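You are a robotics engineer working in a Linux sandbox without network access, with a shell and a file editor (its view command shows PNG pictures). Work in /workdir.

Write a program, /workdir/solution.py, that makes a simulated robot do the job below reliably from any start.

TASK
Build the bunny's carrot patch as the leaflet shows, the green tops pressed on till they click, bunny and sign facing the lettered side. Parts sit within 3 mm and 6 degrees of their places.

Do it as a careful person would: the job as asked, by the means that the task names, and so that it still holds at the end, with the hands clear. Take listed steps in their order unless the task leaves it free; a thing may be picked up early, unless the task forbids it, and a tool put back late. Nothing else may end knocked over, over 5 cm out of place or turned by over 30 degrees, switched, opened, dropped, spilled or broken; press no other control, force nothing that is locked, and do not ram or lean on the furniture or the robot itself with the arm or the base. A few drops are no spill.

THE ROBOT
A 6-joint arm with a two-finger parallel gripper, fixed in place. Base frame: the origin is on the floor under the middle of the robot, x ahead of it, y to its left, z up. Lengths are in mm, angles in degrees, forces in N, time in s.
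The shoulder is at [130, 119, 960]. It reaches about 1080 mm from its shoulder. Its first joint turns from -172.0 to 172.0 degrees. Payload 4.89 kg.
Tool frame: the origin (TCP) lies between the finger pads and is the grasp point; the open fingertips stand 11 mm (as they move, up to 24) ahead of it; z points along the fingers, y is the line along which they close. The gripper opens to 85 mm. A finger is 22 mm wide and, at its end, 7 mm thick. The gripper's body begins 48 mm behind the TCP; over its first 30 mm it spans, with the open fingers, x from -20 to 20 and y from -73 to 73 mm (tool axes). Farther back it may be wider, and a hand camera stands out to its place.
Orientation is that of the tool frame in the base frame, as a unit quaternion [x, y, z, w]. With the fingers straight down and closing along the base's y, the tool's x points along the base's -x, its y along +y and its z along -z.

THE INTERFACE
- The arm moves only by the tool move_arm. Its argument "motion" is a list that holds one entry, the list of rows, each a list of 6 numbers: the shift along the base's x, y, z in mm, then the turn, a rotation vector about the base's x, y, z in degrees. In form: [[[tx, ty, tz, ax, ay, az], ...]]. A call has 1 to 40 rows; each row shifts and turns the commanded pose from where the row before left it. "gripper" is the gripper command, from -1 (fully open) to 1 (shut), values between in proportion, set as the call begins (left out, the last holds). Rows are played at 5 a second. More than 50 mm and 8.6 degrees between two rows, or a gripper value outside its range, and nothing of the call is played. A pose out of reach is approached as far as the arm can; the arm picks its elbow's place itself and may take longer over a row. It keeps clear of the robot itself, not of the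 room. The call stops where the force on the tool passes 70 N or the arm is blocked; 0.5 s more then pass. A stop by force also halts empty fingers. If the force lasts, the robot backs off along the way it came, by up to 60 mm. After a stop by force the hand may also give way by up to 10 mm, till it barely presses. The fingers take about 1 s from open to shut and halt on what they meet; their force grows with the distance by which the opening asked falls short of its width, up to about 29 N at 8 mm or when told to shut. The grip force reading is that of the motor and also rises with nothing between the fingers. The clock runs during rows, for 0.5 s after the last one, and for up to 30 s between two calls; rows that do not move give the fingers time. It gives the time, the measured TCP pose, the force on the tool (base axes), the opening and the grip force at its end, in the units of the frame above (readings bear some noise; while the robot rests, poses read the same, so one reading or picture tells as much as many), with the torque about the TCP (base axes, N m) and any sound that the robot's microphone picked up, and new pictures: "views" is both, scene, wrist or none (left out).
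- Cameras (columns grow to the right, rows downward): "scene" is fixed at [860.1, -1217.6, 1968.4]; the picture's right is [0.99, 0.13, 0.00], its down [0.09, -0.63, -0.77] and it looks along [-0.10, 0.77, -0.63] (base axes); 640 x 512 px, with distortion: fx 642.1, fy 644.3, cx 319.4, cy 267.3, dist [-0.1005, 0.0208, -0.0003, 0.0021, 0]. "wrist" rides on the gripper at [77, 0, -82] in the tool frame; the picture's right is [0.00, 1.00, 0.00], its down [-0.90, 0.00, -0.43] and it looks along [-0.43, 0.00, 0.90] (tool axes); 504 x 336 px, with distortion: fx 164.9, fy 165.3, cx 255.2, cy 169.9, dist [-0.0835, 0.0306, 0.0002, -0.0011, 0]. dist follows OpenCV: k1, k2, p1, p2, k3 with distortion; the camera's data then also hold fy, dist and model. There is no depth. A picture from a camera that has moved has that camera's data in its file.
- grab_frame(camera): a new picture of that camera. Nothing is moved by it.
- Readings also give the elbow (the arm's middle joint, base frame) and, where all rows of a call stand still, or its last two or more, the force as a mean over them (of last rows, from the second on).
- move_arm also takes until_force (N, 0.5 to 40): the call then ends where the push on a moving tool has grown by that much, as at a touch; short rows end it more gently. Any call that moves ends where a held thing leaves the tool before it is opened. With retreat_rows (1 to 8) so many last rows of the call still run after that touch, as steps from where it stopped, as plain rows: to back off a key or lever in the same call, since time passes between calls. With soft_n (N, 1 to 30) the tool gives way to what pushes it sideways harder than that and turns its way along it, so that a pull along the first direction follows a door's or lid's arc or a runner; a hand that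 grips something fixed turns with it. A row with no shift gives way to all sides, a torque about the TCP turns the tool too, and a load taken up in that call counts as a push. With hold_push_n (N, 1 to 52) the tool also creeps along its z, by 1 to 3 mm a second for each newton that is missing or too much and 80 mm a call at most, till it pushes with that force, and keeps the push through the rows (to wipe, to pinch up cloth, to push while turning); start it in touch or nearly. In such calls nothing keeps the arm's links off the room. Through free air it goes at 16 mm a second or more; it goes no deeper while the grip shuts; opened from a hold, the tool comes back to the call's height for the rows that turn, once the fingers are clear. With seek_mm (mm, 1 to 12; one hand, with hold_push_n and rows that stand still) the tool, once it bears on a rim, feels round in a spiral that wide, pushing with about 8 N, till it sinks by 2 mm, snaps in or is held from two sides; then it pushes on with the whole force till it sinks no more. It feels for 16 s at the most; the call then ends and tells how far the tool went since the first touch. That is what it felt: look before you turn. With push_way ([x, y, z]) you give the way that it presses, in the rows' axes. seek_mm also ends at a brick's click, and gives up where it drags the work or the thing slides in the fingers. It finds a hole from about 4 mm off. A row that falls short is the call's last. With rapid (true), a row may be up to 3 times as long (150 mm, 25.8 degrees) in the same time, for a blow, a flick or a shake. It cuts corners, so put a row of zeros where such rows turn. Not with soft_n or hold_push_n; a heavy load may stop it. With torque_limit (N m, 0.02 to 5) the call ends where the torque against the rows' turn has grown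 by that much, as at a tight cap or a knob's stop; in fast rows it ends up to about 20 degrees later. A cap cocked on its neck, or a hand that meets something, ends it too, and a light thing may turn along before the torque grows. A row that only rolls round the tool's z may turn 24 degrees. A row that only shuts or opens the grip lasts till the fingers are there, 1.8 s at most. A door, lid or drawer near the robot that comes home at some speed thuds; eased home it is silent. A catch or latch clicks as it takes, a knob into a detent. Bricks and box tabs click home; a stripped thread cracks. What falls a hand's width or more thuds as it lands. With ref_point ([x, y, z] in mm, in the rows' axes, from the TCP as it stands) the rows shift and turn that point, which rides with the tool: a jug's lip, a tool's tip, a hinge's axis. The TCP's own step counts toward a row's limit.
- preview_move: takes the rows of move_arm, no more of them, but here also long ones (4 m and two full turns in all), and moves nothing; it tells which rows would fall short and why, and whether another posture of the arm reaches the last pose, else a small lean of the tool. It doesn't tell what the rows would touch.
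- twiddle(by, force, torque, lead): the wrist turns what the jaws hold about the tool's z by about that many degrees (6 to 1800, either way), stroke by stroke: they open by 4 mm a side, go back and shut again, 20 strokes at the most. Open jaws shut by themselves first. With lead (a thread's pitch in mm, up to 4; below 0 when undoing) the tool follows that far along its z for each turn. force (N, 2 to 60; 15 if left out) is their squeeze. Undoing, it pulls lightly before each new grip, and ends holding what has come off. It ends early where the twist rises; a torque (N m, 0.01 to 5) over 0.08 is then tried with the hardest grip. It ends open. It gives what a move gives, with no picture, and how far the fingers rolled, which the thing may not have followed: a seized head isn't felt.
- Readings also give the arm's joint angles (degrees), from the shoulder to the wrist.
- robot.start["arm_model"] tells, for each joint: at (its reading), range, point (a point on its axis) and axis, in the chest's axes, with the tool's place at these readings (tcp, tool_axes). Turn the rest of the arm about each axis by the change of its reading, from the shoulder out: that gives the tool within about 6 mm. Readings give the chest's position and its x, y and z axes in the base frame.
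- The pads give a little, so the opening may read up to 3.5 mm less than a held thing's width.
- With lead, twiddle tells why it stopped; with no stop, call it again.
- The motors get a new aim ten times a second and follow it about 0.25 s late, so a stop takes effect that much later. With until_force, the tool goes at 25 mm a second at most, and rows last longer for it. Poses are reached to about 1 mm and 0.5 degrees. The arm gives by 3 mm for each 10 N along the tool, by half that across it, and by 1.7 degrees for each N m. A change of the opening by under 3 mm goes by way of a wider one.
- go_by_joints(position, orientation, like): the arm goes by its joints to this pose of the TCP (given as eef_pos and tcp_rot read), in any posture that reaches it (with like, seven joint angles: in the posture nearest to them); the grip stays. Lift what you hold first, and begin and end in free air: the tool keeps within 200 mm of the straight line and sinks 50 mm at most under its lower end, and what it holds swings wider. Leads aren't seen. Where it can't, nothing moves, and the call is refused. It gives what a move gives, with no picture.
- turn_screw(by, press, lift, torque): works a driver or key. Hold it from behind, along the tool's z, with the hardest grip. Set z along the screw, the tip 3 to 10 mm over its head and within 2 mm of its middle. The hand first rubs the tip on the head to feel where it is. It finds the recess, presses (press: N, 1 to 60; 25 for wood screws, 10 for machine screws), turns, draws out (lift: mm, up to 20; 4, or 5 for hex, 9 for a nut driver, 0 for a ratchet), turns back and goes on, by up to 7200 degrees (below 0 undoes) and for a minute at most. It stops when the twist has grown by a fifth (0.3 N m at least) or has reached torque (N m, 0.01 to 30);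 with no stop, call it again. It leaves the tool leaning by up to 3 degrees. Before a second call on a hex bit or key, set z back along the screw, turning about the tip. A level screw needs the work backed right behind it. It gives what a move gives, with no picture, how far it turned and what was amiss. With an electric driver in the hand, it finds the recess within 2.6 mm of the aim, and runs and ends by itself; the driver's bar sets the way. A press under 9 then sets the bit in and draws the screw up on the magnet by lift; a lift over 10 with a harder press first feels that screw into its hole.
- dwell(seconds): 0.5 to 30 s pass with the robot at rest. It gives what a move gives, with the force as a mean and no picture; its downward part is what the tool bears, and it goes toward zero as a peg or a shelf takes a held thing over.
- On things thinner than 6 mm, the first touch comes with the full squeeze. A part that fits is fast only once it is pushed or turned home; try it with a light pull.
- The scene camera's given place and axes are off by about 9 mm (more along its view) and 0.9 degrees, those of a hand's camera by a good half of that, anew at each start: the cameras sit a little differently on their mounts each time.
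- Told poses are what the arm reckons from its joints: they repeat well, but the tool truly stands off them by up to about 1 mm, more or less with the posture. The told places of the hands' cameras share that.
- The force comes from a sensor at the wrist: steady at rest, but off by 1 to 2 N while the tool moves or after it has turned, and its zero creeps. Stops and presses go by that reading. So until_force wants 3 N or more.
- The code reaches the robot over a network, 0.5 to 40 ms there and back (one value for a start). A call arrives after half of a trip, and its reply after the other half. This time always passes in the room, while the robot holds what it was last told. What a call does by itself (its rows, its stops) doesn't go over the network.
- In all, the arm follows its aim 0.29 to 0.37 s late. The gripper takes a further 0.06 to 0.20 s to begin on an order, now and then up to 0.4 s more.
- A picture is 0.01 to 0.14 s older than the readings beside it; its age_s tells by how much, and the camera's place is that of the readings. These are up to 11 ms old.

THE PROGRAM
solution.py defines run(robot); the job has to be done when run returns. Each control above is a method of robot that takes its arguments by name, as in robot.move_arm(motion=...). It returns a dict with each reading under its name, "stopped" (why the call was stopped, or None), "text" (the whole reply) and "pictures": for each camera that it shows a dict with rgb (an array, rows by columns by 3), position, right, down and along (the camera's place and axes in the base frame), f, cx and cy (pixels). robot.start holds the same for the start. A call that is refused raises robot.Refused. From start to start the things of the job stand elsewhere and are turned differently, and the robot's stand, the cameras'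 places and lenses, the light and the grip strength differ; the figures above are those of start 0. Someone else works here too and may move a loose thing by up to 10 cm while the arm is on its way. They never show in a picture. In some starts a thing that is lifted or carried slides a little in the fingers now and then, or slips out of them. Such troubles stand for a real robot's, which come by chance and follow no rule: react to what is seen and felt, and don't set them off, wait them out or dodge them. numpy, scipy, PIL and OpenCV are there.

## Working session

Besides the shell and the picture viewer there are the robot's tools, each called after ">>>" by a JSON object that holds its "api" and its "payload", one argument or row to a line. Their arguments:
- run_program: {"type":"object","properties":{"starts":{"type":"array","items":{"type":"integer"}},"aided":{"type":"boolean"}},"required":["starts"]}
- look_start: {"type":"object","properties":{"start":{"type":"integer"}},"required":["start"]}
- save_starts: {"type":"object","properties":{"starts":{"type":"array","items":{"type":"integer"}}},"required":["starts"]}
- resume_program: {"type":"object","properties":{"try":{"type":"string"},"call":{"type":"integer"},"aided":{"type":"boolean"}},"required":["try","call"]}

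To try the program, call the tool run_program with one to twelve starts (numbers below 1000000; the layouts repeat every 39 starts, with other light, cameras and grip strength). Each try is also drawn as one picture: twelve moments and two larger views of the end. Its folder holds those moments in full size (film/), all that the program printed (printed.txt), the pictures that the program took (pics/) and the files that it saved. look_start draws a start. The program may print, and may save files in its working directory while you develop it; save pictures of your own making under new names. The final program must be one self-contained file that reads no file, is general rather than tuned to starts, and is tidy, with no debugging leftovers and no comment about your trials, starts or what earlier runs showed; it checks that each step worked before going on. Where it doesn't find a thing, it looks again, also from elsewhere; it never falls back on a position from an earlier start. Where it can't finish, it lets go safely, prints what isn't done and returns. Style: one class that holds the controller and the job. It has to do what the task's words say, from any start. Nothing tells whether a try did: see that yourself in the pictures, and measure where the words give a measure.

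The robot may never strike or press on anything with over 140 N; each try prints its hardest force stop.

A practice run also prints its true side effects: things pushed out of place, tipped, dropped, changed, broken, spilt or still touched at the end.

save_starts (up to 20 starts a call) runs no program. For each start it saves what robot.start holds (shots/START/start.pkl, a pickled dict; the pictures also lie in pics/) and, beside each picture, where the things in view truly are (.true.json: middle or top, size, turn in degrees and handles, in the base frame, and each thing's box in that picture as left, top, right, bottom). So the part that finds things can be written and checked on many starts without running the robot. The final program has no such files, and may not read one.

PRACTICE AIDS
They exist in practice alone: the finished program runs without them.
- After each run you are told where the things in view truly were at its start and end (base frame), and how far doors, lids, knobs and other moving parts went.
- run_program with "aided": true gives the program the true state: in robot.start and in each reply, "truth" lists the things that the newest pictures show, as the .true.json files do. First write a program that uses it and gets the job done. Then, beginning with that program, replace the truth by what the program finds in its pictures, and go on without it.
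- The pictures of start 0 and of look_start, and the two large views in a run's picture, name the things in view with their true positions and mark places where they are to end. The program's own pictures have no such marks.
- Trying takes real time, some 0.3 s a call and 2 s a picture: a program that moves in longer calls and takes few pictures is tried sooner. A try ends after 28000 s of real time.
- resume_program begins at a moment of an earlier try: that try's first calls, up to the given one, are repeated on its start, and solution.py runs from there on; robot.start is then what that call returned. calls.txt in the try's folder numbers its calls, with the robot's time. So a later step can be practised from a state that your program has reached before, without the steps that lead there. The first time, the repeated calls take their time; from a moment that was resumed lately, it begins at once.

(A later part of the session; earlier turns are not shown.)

```bash
cd /workdir; cat src/00_head.py src/05_init.py src/10_geom.py src/20_shapes.py
```

```text
"""Builds the bunny's carrot patch in the order of the leaflet.

Lengths are in mm and angles in degrees. Each part has its origin in the middle of its foot, z up,
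x along its width and its front towards -y. Poses are 4 x 4 matrices.
"""
import itertools

import cv2
import numpy as np
from scipy.optimize import least_squares
from scipy.spatial import ConvexHull
from scipy.spatial.transform import Rotation

TABLE = 740.0
BED_TOP, POST_TOP, RACK_TOP, TRAY_TOP, HOLDER_FLOOR = 30.0, 86.0, 20.0, 24.0, 6.0
CARROT_HOLES = ((-50.0, -24.0), (0.0, -24.0), (50.0, -24.0))
SIGN_HOLE, BUNNY_HOLE = (-42.0, 26.0), (42.0, 26.0)
RACK_SLOTS = ((-75.0, 'short fence'), (-25.0, 'short fence'), (25.0, 'long fence'), (75.0, 'long fence'))
TRAY_PEGS = ((-62.0, -70.0), (0.0, -70.0), (62.0, -70.0))
TRAY_SIGN = (-45.0, 70.0)
LEAFLET_FACE = np.array([[1, 0, 0, 0], [0, 0.892, 0.452, -96.5], [0, -0.452, 0.892, 0], [0, 0, 0, 1]])
HOLE_DEPTH, CARROT_SHOULDER, PEG_LENGTH = 22.0, 73.0, 9.0
ROUND, HOLDERS = ('carrot', 'top'), ('bed', 'rack', 'tray')
LIGHT, DARK, PLAIN = (1, 1, 1), (-1, -1, -1), (0, 0, 0)

# The least turn about its upright after which a part looks the same.
SYMMETRY = {'long fence': 180, 'short fence': 180, 'sign': 360, 'bunny': 360, 'carrot': 15, 'top': 72}

# Where the pads may take a part from its top: x, z, the hand's yaws, the width there, and how much to shun it.
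HOLDS = {'long fence': [(0, z, (0, 180), 6.0, cost) for z, cost in ((30, 0), (38, 5), (46, 14))] +
                       [(x, z, (0, 180), 6.0, cost) for z, cost in ((38, 14), (46, 24)) for x in (-69, 69)],
         'short fence': [(0, z, (0, 180), 6.0, cost) for z, cost in ((30, 0), (38, 5), (46, 14))],
         'sign': [(0, z, (0, 180), 8.0, cost) for z, cost in ((95, 0), (114, 6))],
         'bunny': [(0, 88, (0, 180), 14.4, 0), (0, 85, (90, 270), 33.6, 6), (0, 116, (0, 180), 13.0, 14)],
         'carrot': [(0, z, range(0, 360, 15), 26.4, cost) for z, cost in ((46, 0), (56, 3))],
         'top': [(0, 21, range(18, 360, 36), 21.0, 0)]}
LEANS = (0, -8, 8, -16, 16, -24, 24, -32, 32, -40, 40, -48, 48, -56, 56, -64, 64)
SKEWS = (0, -15, 15, -25, 25)

# Where they may take a part that lies on its side: x, z, the width there, their dip below its middle, the cost.
SIDE_HOLDS = {'long fence': [(x, 26.1, 52.2, 2.1, abs(x) / 5) for x in (-9.8, 9.8, -29.5, 29.5, -49.2, 49.2)],
              'short fence': [(x, 26.1, 52.2, 2.1, abs(x) / 5) for x in (0, -18.2, 18.2, -36.4, 36.4)],
              'sign': [(0, 112, 58.0, 3.2, 0), (0, 75, 14.0, 3.2, 0), (0, 50, 14.0, 3.2, 8)],
              'bunny': [(0, 84, 33.6, 6.0, 0), (0, 50, 45.0, 6.0, 0), (0, 14, 27.6, 6.0, 12)],
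              'carrot': [(0, 60, 26.4, 12.0, 0), (0, 42, 23.6, 10.3, 6)], 'top': [(0, 34, 21.0, 7.5, 0), (0, 10, 15.0, 6.5, 6)]}
SIDE_LEANS = (1, 20, 30, 38, 46, 54, 62, -20, -28)
OFFSETS = ((0, 0), (0, 0), (1.2, 0), (-1.2, 0), (0, 1), (0, -1))
PAD_AHEAD, TAKING_PLAY, LEAVING_PLAY, LEAST_GAP, MOST_COST = 12.0, 15.0, 8.0, 2.0, 70.0

# Log of red and of blue over green, against the table's: middle and spread; then the range of log brightness.
COLOURS = {'table': (0.0, 0.0, 0.045, 0.045, -1.3, 0.6), 'walnut': (0.31, -0.05, 0.08, 0.08, -1.4, -0.35),
           'pine': (0.26, -0.15, 0.05, 0.06, -0.6, 0.6), 'beige': (0.19, -0.055, 0.045, 0.05, -1.1, 0.4),
           'white': (0.11, 0.075, 0.05, 0.05, -0.9, 0.9), 'orange': (0.75, -0.75, 0.22, 0.35, -1.6, 0.4),
           'yellow': (0.25, -0.95, 0.12, 0.3, -1.2, 0.5), 'leaf': (-0.32, -0.62, 0.2, 0.28, -1.8, 0.0)}

SHOULDER = np.array([60.0, 0.0, 960.0])
UPPER_ARM, FOREARM, OFFSET, WRIST, HAND, LINK_RADIUS = 425.0, 392.25, 134.0, 100.0, 242.0, 52.0
SPARE_REACH, ROLL_LIMIT = 5.0, 168.0
ROW_SHIFT, ROW_TURN = 42.0, 8.0
DEAD_BAND = np.array([0.7, 0.7, 0.7, 0.32, 0.32, 0.32])
MOUNT_SPREAD = np.array([6.0, 6.0, 6.0, 0.5, 0.5, 0.5])
ABOVE_PARTS, DRAW_BACK, SEATED, MOST_MOVES = 160.0, 42.0, 7.0, 14
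DOWN = np.diag([-1.0, 1.0, -1.0, 1.0])


class Record:
    """A bundle of named values."""

    def __init__(self, **values):
        self.__dict__.update(values)


class Trouble(Exception):
    """A step did not work."""


class Missing(Trouble):
    """A thing is not where it was."""

    def __init__(self, thing):
        super().__init__(f'the {thing.kind} is not where it was')
        self.thing = thing


class CarrotPatch:
    """The controller and the job."""

    def __init__(self, robot):
        self.robot = robot
        self.reply = robot.start
        self.random = np.random.default_rng(0)
        self.finger_cache = {}
        self.shapes = self.build_shapes()
        self.things = []
        self.held, self.clicked = None, False
        self.table = TABLE
        self.green = None
        self.bed = self.leaflet = self.rack = self.tray = None
        self.overview, self.excused = [], []
        self.command = self.tool()
        data, eye = robot.start['pictures']['wrist'], np.eye(4)
        eye[:3, :3] = Rotation.from_matrix(np.array([data['right'], data['down'], data['along']]).T).as_matrix()
        eye[:3, 3] = data['position']
        self.told_mount = np.linalg.inv(self.command) @ eye
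        self.mount = self.told_mount.copy()
    # ------------------------------------------------------------------ poses and solids

    @staticmethod
    def pose(x=0.0, y=0.0, z=0.0, yaw=0.0):
        c, s = np.cos(np.radians(yaw)), np.sin(np.radians(yaw))
        return np.array([[c, -s, 0, x], [s, c, 0, y], [0, 0, 1, z], [0, 0, 0, 1.0]])

    @staticmethod
    def twist(shift=(0, 0, 0), turn=(0, 0, 0)):
        T = np.eye(4)
        T[:3, :3] = Rotation.from_rotvec(np.array(turn, float), degrees=True).as_matrix()
        T[:3, 3] = shift
        return T

    @staticmethod
    def untwist(T):
        return np.r_[T[:3, 3], Rotation.from_matrix(T[:3, :3]).as_rotvec(degrees=True)]

    @staticmethod
    def apply(T, points):
        return np.asarray(points, float) @ T[:3, :3].T + T[:3, 3]

    @staticmethod
    def yaw_of(T):
        return float(np.degrees(np.arctan2(T[1, 0], T[0, 0])))

    @staticmethod
    def tilt_of(T):
        return float(np.degrees(np.arccos(min(1.0, abs(T[2, 2]))))) if T[2, 2] > 0 else 90.0

    @staticmethod
    def wrap(angle):
        return (angle + 180.0) % 360.0 - 180.0

    def box(self, x0, x1, y0, y1, z0, z1):
        return self.grid((x0, x1), (y0, y1), (z0, z1))

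    @staticmethod
    def grid(xs, ys, zs):
        return np.array([[x, y, z] for x in xs for y in ys for z in zs], float)

    @staticmethod
    def slab(outline, thickness):
        return np.array([[x, y, z] for x, z in outline for y in (-thickness / 2, thickness / 2)], float)

    @staticmethod
    def oval(x, z, rx, rz, lean=0.0, count=24):
        a, b = np.linspace(0, 2 * np.pi, count, endpoint=False), np.radians(lean)
        u, v = rx * np.cos(a), rz * np.sin(a)
        return np.c_[x + u * np.cos(b) + v * np.sin(b), z - u * np.sin(b) + v * np.cos(b)]

    @staticmethod
    def lathe(profile, count=32):
        turns = np.linspace(0, 2 * np.pi, count, endpoint=False)
        return np.array([[r * np.cos(a), r * np.sin(a), z] for r, z in profile for a in turns])

    @staticmethod
    def solid(points):
        """A convex body: its corners, bounding planes and bounding sphere."""
        hull = ConvexHull(points)
        corners = hull.points[hull.vertices]
        middle = (corners.min(0) + corners.max(0)) / 2
        outline = hull.points
        if len(corners) <= 16:
            outline = np.vstack([corners + part * (corner - corners) for corner in corners for part in (0, 0.25, 0.5)])
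        return Record(hull=hull, corners=corners, outline=outline, planes=np.unique(hull.equations.round(6), axis=0),
                      middle=middle, radius=np.linalg.norm(corners - middle, axis=1).max())

    def shape(self, bodies, marks=(), step=2.5, tints=()):
        """A union of convex bodies, with points along its edges and along flat marks on it.

        An edge row holds point, tangent, the normals of its two faces, and the colour direction in
        which the inner side differs from the outer one. A mark is (closed outline, normal, tint).
        """
        solids = [self.solid(points) for points in bodies]
        rows = []

        def along(a, b, first, second, colour, is_mark):
            length = np.linalg.norm(b - a)
            count = max(1, int(round(length / step)))
            for part in (np.arange(count) + 0.5) / count:
                rows.append(np.r_[a + part * (b - a), (b - a) / length, first, second, colour,
                                  length / count / step, is_mark])

        for body, tint in itertools.zip_longest(solids, tints, fillvalue=PLAIN):
            hull = body.hull
            for face, corners in enumerate(hull.simplices):
                for k, other in enumerate(hull.neighbors[face]):
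                    first, second = hull.equations[face, :3], hull.equations[other, :3]
                    if other > face and first @ second < 0.99999:
                        along(*hull.points[np.delete(corners, k)], first, second, tint, 0)
        edges = np.array(rows)
        first, second = edges[:, 6:9], edges[:, 9:12]
        buried = np.zeros(len(edges), bool)
        for a, b in ((first, second), (second, first)):
            probe = edges[:, :3] + 0.2 * a - 0.05 * b
            for body in solids:
                buried |= (probe @ body.planes[:, :3].T + body.planes[:, 3]).max(1) < 0
        rows = list(edges[~buried])
        for outline, normal, colour in marks:
            outline, normal = np.array(outline, float), np.array(normal, float)
            for a, b in zip(outline, np.roll(outline, -1, 0)):
                out = np.cross(b - a, normal)
                out *= np.sign(out @ (a - outline.mean(0))) / np.linalg.norm(out)
                along(a, b, normal, out, colour, 1)
        corners = np.vstack([body.corners for body in solids])
        return Record(solids=solids, edges=np.array(rows), low=corners.min(0), high=corners.max(0))

    def hidden(self, eye, points, solids):
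        """Which of the points are screened from the eye by these solids (all in one frame)."""
        rays = points - eye
        lengths = np.linalg.norm(rays, axis=1)
        rays = rays / lengths[:, None]
        result = np.zeros(len(points), bool)
        for body in solids:
            to = body.middle - eye
            near = np.flatnonzero(~result & (to @ to - np.clip(rays @ to, 0, None) ** 2 < body.radius ** 2))
            if len(near):
                rate = rays[near] @ body.planes[:, :3].T
                gap = -(body.planes[:, :3] @ eye + body.planes[:, 3] + 0.03)
                reach = gap / np.where(np.abs(rate) < 1e-9, 1e-9, rate)
                enter = np.where(rate < -1e-9, reach, 0.0).max(1)
                leave = np.minimum(np.where(rate > -1e-9, reach, 1e9).min(1), lengths[near] - 0.05)
                result[near] = enter < leave
        return result

    # ------------------------------------------------------------------ the kit and the hand

    def build_shapes(self):
        def ring(x, y, z, radius):
            return [(u, v, z) for u, v in self.oval(x, y, radius, radius, count=20)], (0, 0, 1), DARK

        def frame(x, y, z, length, width):
            corners = ((-1, -1), (1, -1), (1, 1), (-1, 1))
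            return [(x + a * length / 2, y + b * width / 2, z) for a, b in corners], (0, 0, 1), DARK

        bodies = [self.box(-113, 113, -79, 79, 0, BED_TOP)]
        for a in (-1, 1):
            for b in (-1, 1):
                for x0, x1, y0, y1 in ((96.1, 109.8, 62.1, 75.8), (90.1, 96.1, 69.8, 75.8),
                                       (103.8, 109.8, 56.1, 62.1), (90.1, 96.1, 56.1, 62.1)):
                    bodies.append(self.box(a * x0, a * x1, b * y0, b * y1, BED_TOP, POST_TOP))
        marks = [ring(x, y, BED_TOP, 9.4) for x, y in CARROT_HOLES]
        marks += [frame(*SIGN_HOLE, BED_TOP, 15.6, 9.6), frame(*BUNNY_HOLE, BED_TOP, 29.6, 15.6)]
        shapes = {'bed': self.shape(bodies, marks)}
        shapes['rack'] = self.shape([self.box(-107.5, 107.5, -95, 95, 0, RACK_TOP)], step=4)
        marks = [ring(x, 0, TRAY_TOP, 9.4) for x, _ in TRAY_PEGS] + [frame(45, 70, TRAY_TOP, 29.6, 15.6)]
        shapes['tray'] = self.shape([self.box(-95, 95, -105, 105, 0, TRAY_TOP)], marks, 3)
        for kind, length, count in (('long fence', 190, 10), ('short fence', 122, 7)):
            bodies = [self.box(6 - length / 2, length / 2 - 6, -1.9, 1.9, z, z + 8) for z in (9.1, 29.5)]
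            for x in np.linspace(-0.5, 0.5, count) * (length - 12.9):
                picket = ((-6.45, 0), (6.45, 0), (6.45, 45.4), (0, 52.2), (-6.45, 45.4))
                bodies.append(self.slab([(x + u, z) for u, z in picket], 5.7))
            shapes[kind] = self.shape(bodies, step=2)
        shapes['sign'] = self.shape([self.box(-7, 7, -4, 4, 0, 101), self.box(-29, 29, -4, 4, 100, 130)], step=2)
        bodies = [self.box(-13.8, 13.8, -7, 7, 0, 40), self.slab(self.oval(0, 50, 22.5, 25.6), 14),
                  self.slab(self.oval(0, 84.3, 16.8, 15.2), 14)]
        bodies += [self.slab(self.oval(9.5 * side, 112.2, 5.9, 19.1, 10.2 * side), 13) for side in (-1, 1)]
        shapes['bunny'] = self.shape(bodies, step=2)
        bodies = [self.lathe(((7.9, 0), (8.6, 22))),
                  self.lathe(((8.6, 22), (10.2, 32), (11.6, 42), (12.6, 52), (13.2, 61), (13, 67), (9.2, 73))),
                  self.lathe(((3, 72), (3, 79.5), (1.7, 82)), 16)]
        shapes['carrot'] = self.shape(bodies, step=1.5, tints=[(1, 0, -1)] * 2)
        leaf = self.lathe(((2.6, 0), (3.3, 11), (3.0, 22), (0.6, 31.5)), 10)
        bodies = [self.apply(self.pose(yaw=yaw) @ self.twist((1.9, 0, 17), (0, 17.6, 0)), leaf)
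                  for yaw in range(0, 360, 72)]
        shapes['top'] = self.shape([self.lathe(((7.5, 0), (7.5, 19.7)))] + bodies, step=1.5, tints=[(-0.5, 1, -0.7)] * 6)
        plan = self.apply(LEAFLET_FACE, ((53, 0, 15), (149, 0, 15), (149, 0, 85), (53, 0, 85)))
        shapes['leaflet'] = self.shape([self.apply(LEAFLET_FACE, self.box(-210, 210, 0.1, 1, 0, 297))],
                                       [(plan, -LEAFLET_FACE[:3, 1], DARK)], 6)
        shapes['leaflet'].solids.append(self.solid(self.box(-214, 214, -92, 100, 0, 3)))
        self.add_blocks(shapes)
        self.add_probes(shapes)
        return shapes

    def add_blocks(self, shapes):
        """Rough bodies to keep clear of: frame, half sizes and the radius of the upright edges."""
        def block(half_x, half_y, low, high, x=0.0, y=0.0, corner=0.0, frame=np.eye(4)):
            return frame @ self.pose(x, y, (low + high) / 2), np.array([half_x, half_y, (high - low) / 2]), corner

        for shape in shapes.values():
            shape.blocks = [block(shape.high[0], shape.high[1], 0, shape.high[2])]
        shapes['bed'].blocks = [block(113, 79, 0, BED_TOP)] + [block(10, 10, 0, POST_TOP, x, y)
                                                               for x in (-100, 100) for y in (-66, 66)]
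        shapes['sign'].blocks = [block(7, 4, 0, 100), block(29, 4, 100, 130)]
        shapes['bunny'].blocks = [block(22.5, 7, 0, 66), block(17.5, 7, 66, 131)]
        shapes['carrot'].blocks = [block(0, 0, 0, 73, corner=13.3), block(0, 0, 73, 82, corner=3)]
        shapes['top'].blocks = [block(0, 0, 0, 47, corner=11.5)]
        shapes['leaflet'].blocks = [block(212, 20, 0, 299, y=19, frame=LEAFLET_FACE), block(212, 97, 0, 12),
                                    block(212, 35, 0, 267, y=65), block(1500, 200, 0, 1500, y=300)]

    def add_probes(self, shapes):
        """Points that show a colour (weight above 0) or lie beside it (below 0), for the coarse search."""
        def border(half_x, half_y, z):
            parts = (-0.85, -0.3, 0.3, 0.85)
            return np.vstack([self.grid(np.multiply(parts, half_x), (-half_y, half_y), (z,)),
                              self.grid((-half_x, half_x), np.multiply(parts, half_y), (z,))])

        for kind, colour in (('bed', 'walnut'), ('rack', 'pine'), ('tray', 'pine')):
            x, y, z = np.minimum(shapes[kind].high, (200, 200, BED_TOP))
            shapes[kind].probes = [(colour, 1.0, np.vstack([[(0, 0, z)], border(x - 9, y - 9, z)])),
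                                   (colour, -0.5, border(x + 12, y + 12, z)), ('table', 0.5, border(x + 14, y + 14, 0))]
        shapes['bed'].probes.append(('white', 0.3, self.grid((-103, 103), (-69, 69), (POST_TOP - 8,))))
        for kind in ('long fence', 'short fence'):
            x = shapes[kind].high[0]
            shapes[kind].probes = [('white', 1.0, self.grid(np.array([0, -0.9, -0.45, 0.45, 0.9]) * x, (0,), (33, 13))),
                                   ('white', -0.5, np.vstack([self.grid((-x - 14, x + 14), (0,), (33, 13)),
                                                              self.grid((-0.6 * x, 0.6 * x), (0,), (-12, 64))]))]
        shapes['sign'].probes = [('yellow', 1.0, self.grid((0, -22, 22), (0,), (108, 122))),
                                 ('pine', 0.4, self.grid((0,), (0,), (25, 50, 75))),
                                 ('yellow', -0.5, self.grid((-38, 0, 38), (0,), (90, 140)))]
        inner = [(0, 0, 50), (0, 0, 8), (0, 0, 25), (-15, 0, 50), (15, 0, 50), (0, 0, 70), (-9, 0, 85), (9, 0, 85),
                 (-10, 0, 114), (10, 0, 114)]
        outer = np.vstack([self.grid((-32, 32), (0,), (20, 55, 100)), self.grid((0,), (-20, 20), (20, 55, 100))])
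        shapes['bunny'].probes = [('beige', 1.0, np.array(inner, float)), ('beige', -0.4, outer)]
        shapes['carrot'].probes = [('orange', 1.0, self.grid((0,), (0,), (50, 8, 22, 36, 66))),
                                   ('orange', -0.4, self.lathe(((22, 25), (26, 60)), 6))]
        for kind in ('bunny', 'carrot'):
            shapes[kind].probes.append(('table', 0.5, self.lathe(((30, 0), (55, 0)), 6)))
        shapes['top'].probes = [('leaf', 1.0, self.grid((0,), (0,), (18, 5, 28))),
                                ('leaf', -0.4, self.lathe(((20, 15),), 6))]
        paper = np.vstack([self.grid((-180, -25, 25, 180), (0,), (25, 65)), self.grid((-185, -85, 15, 120), (0,), (105, 245))])
        drawings = np.vstack([self.grid((-152, -51, 51, 152), (0,), (132, 213)),
                              self.grid((-120, -85, 75, 125), (0,), (45,))])
        ground = np.vstack([self.grid((-195, -100, 0, 100, 195), (-112,), (0,)), self.grid((-228, 228), (-85,), (0,))])
        plan = self.grid((101, 72, 130), (0,), (45, 32))
        shapes['leaflet'].probes = [(colour, share, self.apply(LEAFLET_FACE, points)) for colour, share, points in
                                    (('walnut', 0.7, plan), ('white', 1.0, paper), ('white', -1.0, drawings))]
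        shapes['leaflet'].probes.append(('table', 0.7, ground))

    @staticmethod
    def finger_tip(width):
        """How far the fingertips stand ahead of the TCP at this opening."""
        return 24 - 57 + np.sqrt(57 ** 2 - (width / 2 - 5.5) ** 2)

    def finger_solids(self, width):
        """The fingers, their links and the palm as the hand camera sees them, in the tool frame."""
        width = round(width)
        if width not in self.finger_cache:
            y, tip = width / 2, self.finger_tip(width)
            parts = ((11.5, ((y, tip), (y + 8, tip), (y + 15, tip - 12), (y + 15, tip - 38), (y, tip - 38))),
                     (19.5, ((y + 1, tip - 43), (y + 8, tip - 37), (y + 16, tip - 43), (22, -85), (6, -85))),
                     (14, ((y + 8, tip - 40), (y + 24, tip - 48), (y + 31, tip - 55), (73, -85), (60, -100),
                           (20, -85))))
            bodies = [self.box(-19, 19, -20, 20, -80, -49), self.lathe([(38, -72 - 4 * k) for k in range(16)], 24)]
            for side in (-1, 1):
                for half, outline in parts:
                    bodies.append([(x, side * u, z) for u, z in outline for x in (-half, half)])
            self.finger_cache[width] = [self.solid(np.array(body, float)) for body in bodies]
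        return self.finger_cache[width]
```

```bash
cd /workdir; cat src/30_fit.py src/35_search.py
```

```text
    # ------------------------------------------------------------------ pictures

    def make_view(self, reply):
        """A picture of the hand camera with its lens, the tool's pose, and its colours in two forms."""
        data = reply['pictures']['wrist']
        rgb = np.asarray(data['rgb'], np.float32)[..., :3]
        view = Record(rgb=rgb, tool=self.tool(), width=self.reply['width'],
                      focal=np.array([data['f'], data.get('fy', data['f'])]),
                      centre=np.array([data['cx'], data['cy']]), dist=np.array(data.get('dist', np.zeros(5)), float))
        view.linear = cv2.GaussianBlur((rgb / 255) ** 2, (0, 0), 0.6)
        view.log = np.log(cv2.GaussianBlur(rgb, (0, 0), 0.8) + 12)
        view.colours = {}
        return view

    def eye(self, view):
        return view.tool @ self.mount

    def project(self, view, points):
        """Pixels of points in the base frame; what the lens can't see lands far outside."""
        eye = self.eye(view)
        q = (points - eye[:3, 3]) @ eye[:3, :3]
        depth = np.maximum(q[..., 2], 1e-3)
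        x, y = np.clip(q[..., 0] / depth, -4, 4), np.clip(q[..., 1] / depth, -4, 4)
        k1, k2, p1, p2, k3 = view.dist
        r = x * x + y * y
        gain = 1 + r * (k1 + r * (k2 + r * k3))
        uv = np.stack([x * gain + 2 * p1 * x * y + p2 * (r + 2 * x * x),
                       y * gain + p1 * (r + 2 * y * y) + 2 * p2 * x * y], -1) * view.focal + view.centre
        limit = 1.5 * np.sum((np.array(view.rgb.shape[1::-1]) / 2 / view.focal) ** 2)
        uv[(q[..., 2] < 5) | (r > limit)] = -1000.0
        return uv

    @staticmethod
    def sample(image, uv, method=cv2.INTER_LINEAR):
        flat = np.asarray(uv, np.float32).reshape(-1, 2)
        count = len(flat)
        grid = np.zeros((count // 1024 + 1, 1024, 2), np.float32)
        grid.reshape(-1, 2)[:count] = flat
        values = cv2.remap(image, grid, None, method, borderMode=cv2.BORDER_REPLICATE)
        return values.reshape((-1,) + image.shape[2:])[:count].reshape(np.shape(uv)[:-1] + image.shape[2:])

    @staticmethod
    def inside(view, uv, margin=3):
        rows, columns = view.rgb.shape[:2]
        return (uv[..., 0] > margin) & (uv[..., 0] < columns - 1 - margin) & \
            (uv[..., 1] > margin) & (uv[..., 1] < rows - 1 - margin)

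    def pose_in(self, view, thing):
        return view.tool @ thing.in_hand if thing.in_hand is not None else thing.pose

    def in_sight(self, view, points, skip=()):
        """Which points lie in the picture, screened neither by the hand nor by a known thing."""
        seen = self.inside(view, self.project(view, points))
        eye = self.eye(view)[:3, 3]
        screens = [(self.pose_in(view, thing), self.shapes[thing.kind].solids) for thing in self.things
                   if thing not in skip]
        for pose, solids in screens + [(view.tool, self.finger_solids(view.width))]:
            if seen.any():
                back = np.linalg.inv(pose)
                seen[seen] = ~self.hidden(self.apply(back, eye), self.apply(back, points[seen]), solids)
        return seen

    def own_edges(self, view, thing):
        """The edge rows that the thing turns to the camera, with the outward side in columns 9 to 11."""
        shape, pose = self.shapes[thing.kind], self.pose_in(view, thing)
        eye = self.apply(np.linalg.inv(pose), self.eye(view)[:3, 3])
        edges = shape.edges
        sight = eye - edges[:, :3]
        sight /= np.linalg.norm(sight, axis=1)[:, None]
        first, second = np.sum(edges[:, 6:9] * sight, 1), np.sum(edges[:, 9:12] * sight, 1)
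        mark = edges[:, 16] > 0
        outline = ~mark & (first * second < 0)
        sharp = np.sum(edges[:, 6:9] * edges[:, 9:12], 1) < 0.75
        crease = ~mark & sharp & (np.minimum(first, second) > 0.15)
        end_on = np.abs(np.sum(edges[:, 3:6] * sight, 1)) > 0.97
        keep = (outline | crease | (mark & (first > 0.2))) & ~end_on
        edges, crease, mark = edges[keep], crease[keep], mark[keep]
        edges[~mark, 9:12] += edges[~mark, 6:9]
        beyond = eye + 3 * (edges[:, :3] + 0.5 * edges[:, 9:12] - eye)
        inner = ~mark & (crease | self.hidden(eye, beyond, shape.solids))
        edges[inner, 12:15] = 0
        edges[inner & (thing.kind not in HOLDERS), 15] *= 0.5
        edges[mark, 15] *= 2
        return edges[~self.hidden(eye, edges[:, :3], shape.solids)]

    def visible_edges(self, view, thing):
        """The thing's edge rows that show in the picture."""
        pose = self.pose_in(view, thing)
        edges = self.own_edges(view, thing) if thing.in_hand is None else thing.noted
        edges = edges[self.in_sight(view, self.apply(pose, edges[:, :3]), [thing])]
        if thing.in_hand is not None:
            return self.against_bed(view, self.apply(pose, edges[:, :3]), edges)
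        for other in self.others(thing):
            if other.kind == thing.kind and thing.kind in ROUND:
                back = np.linalg.inv(other.pose)
                eye = self.apply(back, self.eye(view)[:3, 3])
                beyond = eye + 3 * (self.apply(back @ pose, edges[:, :3] + 0.5 * edges[:, 9:12]) - eye)
                edges = edges[~self.hidden(eye, beyond, self.shapes[other.kind].solids)]
        return edges

    def against_bed(self, view, points, edges):
        """Edges of a held part: those before a post are dropped, those before a hole are lighter than it."""
        back = np.linalg.inv(self.bed.pose)
        eye, points = self.apply(back, self.eye(view)[:3, 3]), self.apply(back, points)
        fall = np.maximum(eye[2] - points[:, 2:], 1e-3)
        on_bed, on_posts = (eye + (points - eye) * (eye[2] - z) / fall for z in (BED_TOP, POST_TOP))
        holes = np.array(CARROT_HOLES + (SIGN_HOLE, BUNNY_HOLE))
        at_hole = np.linalg.norm(on_bed[:, None, :2] - holes, axis=2).min(1) < 22
        edges[at_hole & (points[:, 2] < BED_TOP + 40) & ~edges[:, 12:15].any(1), 12:15] = LIGHT
        at_post = np.all(np.abs(np.abs(on_posts[:, :2]) - (100, 66)) < 14, 1)
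        return edges[~(at_post & (points[:, 2] < POST_TOP + 40))]

    def edge_geometry(self, view, thing, edges):
        """For edge rows: points, pixels, outward normals, pixel motion per mm, and weights."""
        pose = self.pose_in(view, thing)
        points = self.apply(pose, edges[:, :3])
        uv = self.project(view, points)
        rate = np.stack([self.project(view, points + 0.1 * axis) - uv for axis in np.eye(3)], -1) / 0.1
        tangent = np.einsum('nij,nj->ni', rate, edges[:, 3:6] @ pose[:3, :3].T)
        size = np.linalg.norm(tangent, axis=1) + 1e-9
        normal = np.c_[tangent[:, 1], -tangent[:, 0]] / size[:, None]
        outward = np.einsum('nij,nj->ni', rate, edges[:, 9:12] @ pose[:3, :3].T)
        normal *= np.where(np.sum(normal * outward, 1) < 0, -1, 1)[:, None]
        return points, uv, normal, rate, edges[:, 15] * np.minimum(size, 1.5)

    @staticmethod
    def edge_strength(step, tint):
        """From 0 to 1: how much a step of log colour, inner less outer, looks like this edge."""
        size = np.linalg.norm(step, axis=-1)
        agree = np.sum(step * tint, -1) >= 0
        return size ** 2 / (size ** 2 + 0.12 ** 2) * np.where(agree, 1.0, 0.1)

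    def find_edges(self, view, uv, normal, tint, reach):
        """Along each normal: the offset in pixels of the likeliest edge, and its strength."""
        offsets = np.arange(-np.ceil(reach) - 1.5, np.ceil(reach) + 1.6, 0.5)
        line = uv[:, None] + offsets[None, :, None] * normal[:, None]
        side = 0.7 * np.c_[-normal[:, 1], normal[:, 0]][:, None]
        profile = (self.sample(view.linear, line + side, cv2.INTER_CUBIC) +
                   self.sample(view.linear, line - side, cv2.INTER_CUBIC)).clip(0) / 2
        size = np.linalg.norm(profile[:, :-2] - profile[:, 2:], axis=2)
        log = np.log(255 * np.sqrt(profile) + 12)
        step = 2 * (log[:, 1:-3] - log[:, 3:-1])
        strength, contrast = self.edge_strength(step, tint[:, None]), np.linalg.norm(step, axis=2)
        before, here, after = size[:, :-2], size[:, 1:-1], size[:, 2:]
        peak = (here >= before) & (here > after)
        where = offsets[2:-2] + 0.25 * (before - after) / np.minimum(before - 2 * here + after, -1e-9) * peak
        merit = peak * strength * np.sqrt(contrast)
        best = np.argmax(merit * np.exp(-0.5 * (where / (0.6 * reach)) ** 2), 1)
        index = np.arange(len(uv))
        return where[index, best], (peak * strength)[index, best]

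    @staticmethod
    def twist_rate(points, frame):
        """How points move per mm and degree of a shift and turn in a frame's own axes."""
        axes = frame[:3, :3].T
        turn = np.radians(np.cross(axes[None], (points - frame[:3, 3])[:, None]))
        return np.concatenate([np.broadcast_to(axes, turn.shape), turn], 1).transpose(0, 2, 1)

    def nudge(self, thing, change, pivot):
        """Moves the thing's estimate by a shift and turn about a frame that rides on it."""
        motion = pivot @ self.twist(change[:3], change[3:]) @ np.linalg.inv(pivot)
        if thing.in_hand is not None:
            thing.in_hand = thing.in_hand @ motion
        else:
            self.shift(thing, thing.pose @ motion)

    def shift(self, thing, pose):
        """Sets a thing's estimate; what stands in it goes along."""
        for rider in self.riders(thing):
            self.shift(rider, pose @ np.linalg.inv(thing.pose) @ rider.pose)
        thing.pose = pose

    def riders(self, thing):
        return [other for other in self.things if other.holder is thing]

    def align(self, views, thing, spread, pivot=np.eye(4), tries=1500):
        """Coarse search round the estimate for the pose whose edges meet those of the pictures."""
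        spread = np.array(spread, float)
        for scale in (1.0, 0.35):
            changes = self.random.uniform(-1, 1, (tries, 6)) * spread * scale
            changes[0] = 0
            score = np.zeros(tries)
            for view in views:
                edges = self.visible_edges(view, thing)
                if not len(edges):
                    continue
                share = max(1, len(edges) * len(views) // 500)
                edges = edges[::share]
                points, uv, normal, rate, weight = self.edge_geometry(view, thing, edges)
                motion = rate @ self.twist_rate(points, self.pose_in(view, thing) @ pivot)
                moved = uv + np.einsum('nij,hj->hni', motion, changes)
                span = 1.0 + scale
                step = self.sample(view.log, moved - span * normal) - self.sample(view.log, moved + span * normal)
                score += share * self.edge_strength(step / span, edges[:, 12:15]) @ weight
            score *= 1 - 0.02 * np.sum((changes / np.maximum(spread, 1e-6)) ** 2, 1)
            self.nudge(thing, changes[np.argmax(score)], pivot)

    def refine(self, views, thing, spread, pivot=np.eye(4), mount_spread=None, reaches=(3, 2, 1.5, 1.2, 1.2)):
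        """Least squares on edges for a thing's pose and, if asked, the hand camera's mount.

        The spreads are the expected errors of the estimates. Gives the share of the edges that were
        met, the amount of edge in sight and the remaining uncertainty of the pose.
        """
        jitter = [0.3, 0.3, 0.3, 0.03, 0.03, 0.03] if len(views) > 1 and thing.in_hand is None else np.zeros(6)
        prior = np.r_[spread, np.zeros(6) if mount_spread is None else mount_spread, np.tile(jitter, len(views))]
        prior = 1 / np.maximum(prior, 1e-4) ** 2
        total, sighted = np.zeros(len(prior)), []
        met, amount, normal_matrix = 0.0, 0.0, np.diag(prior)
        for count, reach in enumerate(reaches):
            if count in (0, 2):
                sighted = [self.visible_edges(view, thing) for view in views]
            rows, misses, weights, amount = [], [], [], 0.0
            for k, (view, edges) in enumerate(zip(views, sighted)):
                if not len(edges):
                    continue
                points, uv, normal, rate, weight = self.edge_geometry(view, thing, edges)
                across = np.einsum('ni,nij->nj', normal, rate)[:, None]
                row = np.zeros((len(uv), len(prior)))
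                row[:, :6] = (across @ self.twist_rate(points, self.pose_in(view, thing) @ pivot))[:, 0]
                camera = -(across @ self.twist_rate(points, self.eye(view)))[:, 0]
                row[:, 6:12] = camera
                own = slice(12 + 6 * k, 18 + 6 * k)
                row[:, own] = camera
                uv = uv + (camera @ total[own])[:, None] * normal
                miss, strength = self.find_edges(view, uv, normal, edges[:, 12:15], reach)
                rows.append(row)
                misses.append(miss)
                weights.append(weight * strength)
                amount += weight.sum()
            if not rows:
                return Record(support=0.0, amount=0.0, error=np.array(spread, float))
            rows, misses, weights = np.vstack(rows), np.concatenate(misses), np.concatenate(weights)
            change = np.zeros(len(prior))
            for _ in range(6):
                trust = weights / (1 + ((misses - rows @ change) / (0.3 * reach)) ** 2) ** 2 / 0.6 ** 2
                normal_matrix = rows.T @ (rows * trust[:, None]) + np.diag(prior)
                change = np.linalg.solve(normal_matrix, rows.T @ (trust * misses) - prior * total)
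            met = weights[np.abs(misses - rows @ change) < 0.7].sum()
            total += change
            self.nudge(thing, change[:6] * (np.array(spread) > 0), pivot)
            if mount_spread is not None:
                self.mount = self.mount @ self.twist(change[6:9], change[9:12])
        return Record(support=met / amount, amount=amount, error=np.sqrt(np.diag(np.linalg.inv(normal_matrix)))[:6])

    # ------------------------------------------------------------------ finding things by their colours

    @staticmethod
    def hues(view):
        log = np.log(cv2.GaussianBlur(view.rgb, (0, 0), 0.9) + 4)
        return np.stack([log[..., 0] - log[..., 1], log[..., 2] - log[..., 1], log[..., 1]], -1)

    def learn_green(self, views):
        """Takes the table's green, the commonest greenish colour, as the measure for all colours."""
        hues = np.concatenate([self.hues(view)[::2, ::2].reshape(-1, 3) for view in views])
        weight = np.clip(-hues[:, 0] - hues[:, 1] - 0.12, 0, 0.12) * (hues[:, 2] > np.log(55))
        counts, reds, blues = np.histogram2d(hues[:, 0], hues[:, 1], 100, ((-0.6, 0.4), (-0.6, 0.4)), weights=weight)
        red, blue = np.unravel_index(np.argmax(cv2.GaussianBlur(counts, (0, 0), 1.5)), counts.shape)
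        near = np.hypot(hues[:, 0] - reds[red] - 0.005, hues[:, 1] - blues[blue] - 0.005) < 0.035
        self.green = np.median(hues[near & (weight > 0)], 0)

    def colour_map(self, view, name):
        if name not in view.colours:
            red, blue, red_spread, blue_spread, dark, light = COLOURS[name]
            hues = self.hues(view) - self.green
            distance = ((hues[..., 0] - red) / red_spread) ** 2 + ((hues[..., 1] - blue) / blue_spread) ** 2
            lit = np.clip(np.minimum(hues[..., 2] - dark, light - hues[..., 2]) / 0.15 + 0.5, 0, 1)
            view.colours[name] = (lit / (1 + (distance / 2.5) ** 2)).astype(np.float32)
        return view.colours[name]

    def open_area(self, view, screens):
        """A mask of the picture that is 0 on the hand and on the given things."""
        mask = np.ones(view.rgb.shape[:2], np.uint8)
        bodies = [(self.pose_in(view, thing), self.shapes[thing.kind].solids) for thing in screens]
        for pose, solids in bodies + [(view.tool, self.finger_solids(view.width))]:
            for body in solids:
                uv = self.project(view, self.apply(pose, body.outline))
                uv = uv[uv[:, 0] > -999].round().astype(np.int32)
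                if len(uv) > 2:
                    cv2.fillConvexPoly(mask, cv2.convexHull(uv), 0)
        mask[[0, -1]] = mask[:, [0, -1]] = 0
        return cv2.erode(mask, np.ones((3, 3), np.uint8)).astype(np.float32)

    def colour_score(self, views, masks, probes, poses):
        """For each pose: how well the probes meet their colours, 1 at best."""
        score = np.zeros(len(poses))
        for colour, share, local in probes:
            points = np.einsum('nij,kj->nki', poses[:, :3, :3], local) + poses[:, None, :3, 3]
            met, amount = np.full(len(poses), 0.15 * (share < 0)), np.full(len(poses), 0.15)
            for view, mask in zip(views, masks):
                uv = self.project(view, points)
                distance = np.linalg.norm(poses[:, :3, 3] - self.eye(view)[:3, 3], axis=1)
                weight = self.sample(mask, uv) * np.minimum(450 / distance, 1)[:, None] ** 2 / len(local)
                met += np.sum(weight * self.sample(self.colour_map(view, colour), uv), 1)
                amount += weight.sum(1)
            score += abs(share) * np.log(0.05 + 0.95 * (met / amount if share > 0 else 1 - met / amount))
        return np.exp(score / sum(abs(share) for _, share, _ in probes))

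    def colour_at(self, views, masks, colour, points, radius):
        """For each point: how well the colour shows close round it."""
        poses = np.tile(np.eye(4), (len(points), 1, 1))
        poses[:, :3, 3] = points
        return self.colour_score(views, masks, [(colour, 1.0, self.lathe(((radius, 0),), 3))], poses)

    def scatter(self, pose, spread, count, pivot):
        """Random poses round this one; the spread is along the base's axes, about the pivot point."""
        changes = self.random.normal(size=(count, 6)) * spread
        changes[0] = 0
        turns, middle = Rotation.from_rotvec(changes[:, 3:], degrees=True).as_matrix(), self.apply(pose, pivot)
        poses = np.tile(pose, (count, 1, 1))
        poses[:, :3, :3] = turns @ pose[:3, :3]
        poses[:, :3, 3] = turns @ (pose[:3, 3] - middle) + middle + changes[:, :3]
        return poses

    def candidates(self, views, thing, centre, radius, yaws, screens):
        """The likeliest poses, by colour, of a thing that stands on the table within a circle: (score, pose)."""
        shape, back = self.shapes[thing.kind], np.linalg.inv(thing.pose)
        probes = list(shape.probes)
        for rider in self.riders(thing):
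            probes += [(colour, 0.15 * share, self.apply(back @ rider.pose, local))
                       for colour, share, local in self.shapes[rider.kind].probes]
        masks = [self.open_area(view, screens) for view in views]
        step = float(np.clip(shape.high[0] / 8, 6, 14))
        offsets, (colour, _, (core, *_)) = np.arange(-radius, radius + 1, step), probes[0]
        cells = self.grid(offsets + centre[0], offsets + centre[1], (self.table + core[2],))
        cells = cells[np.linalg.norm(cells[:, :2] - centre[:2], axis=1) <= radius]
        seen = self.colour_at(views, masks, colour, cells, step / 2)
        likely = cells[np.argsort(-seen)[:min(np.sum(seen > 0.2), 2500)]]
        trials = np.repeat([self.pose(yaw=yaw) for yaw in yaws], len(likely), 0)
        trials[:, :3, 3] = np.tile(likely, (len(yaws), 1)) - trials[:, :3, :3] @ core
        scores = self.colour_score(views, masks, probes, trials) if len(trials) else np.zeros(0)
        spread, found = np.array([step / 2, step / 2, 0, 0, 0, 6.0 * (len(yaws) > 1)]), []
        while len(found) < 4 and len(scores) and scores.max() > 0.25:
            pose = first = trials[np.argmax(scores)]
            for scale in (1.0, 1.0, 0.5, 0.3):
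                poses = self.scatter(pose, scale * spread, 200, core)
                fine = self.colour_score(views, masks, probes, poses)
                pose = poses[np.argmax(fine)]
            found.append((fine.max(), pose))
            apart = np.linalg.norm(trials[:, :3, 3] - first[:3, 3], axis=1) > 5 * step
            turned = np.einsum('nij,ij->n', trials[:, :3, :3], first[:3, :3]) < 1 + 2 * np.cos(np.radians(40))
            trials, scores = trials[apart | turned], scores[apart | turned]
        return sorted(found, key=lambda entry: -entry[0])
```

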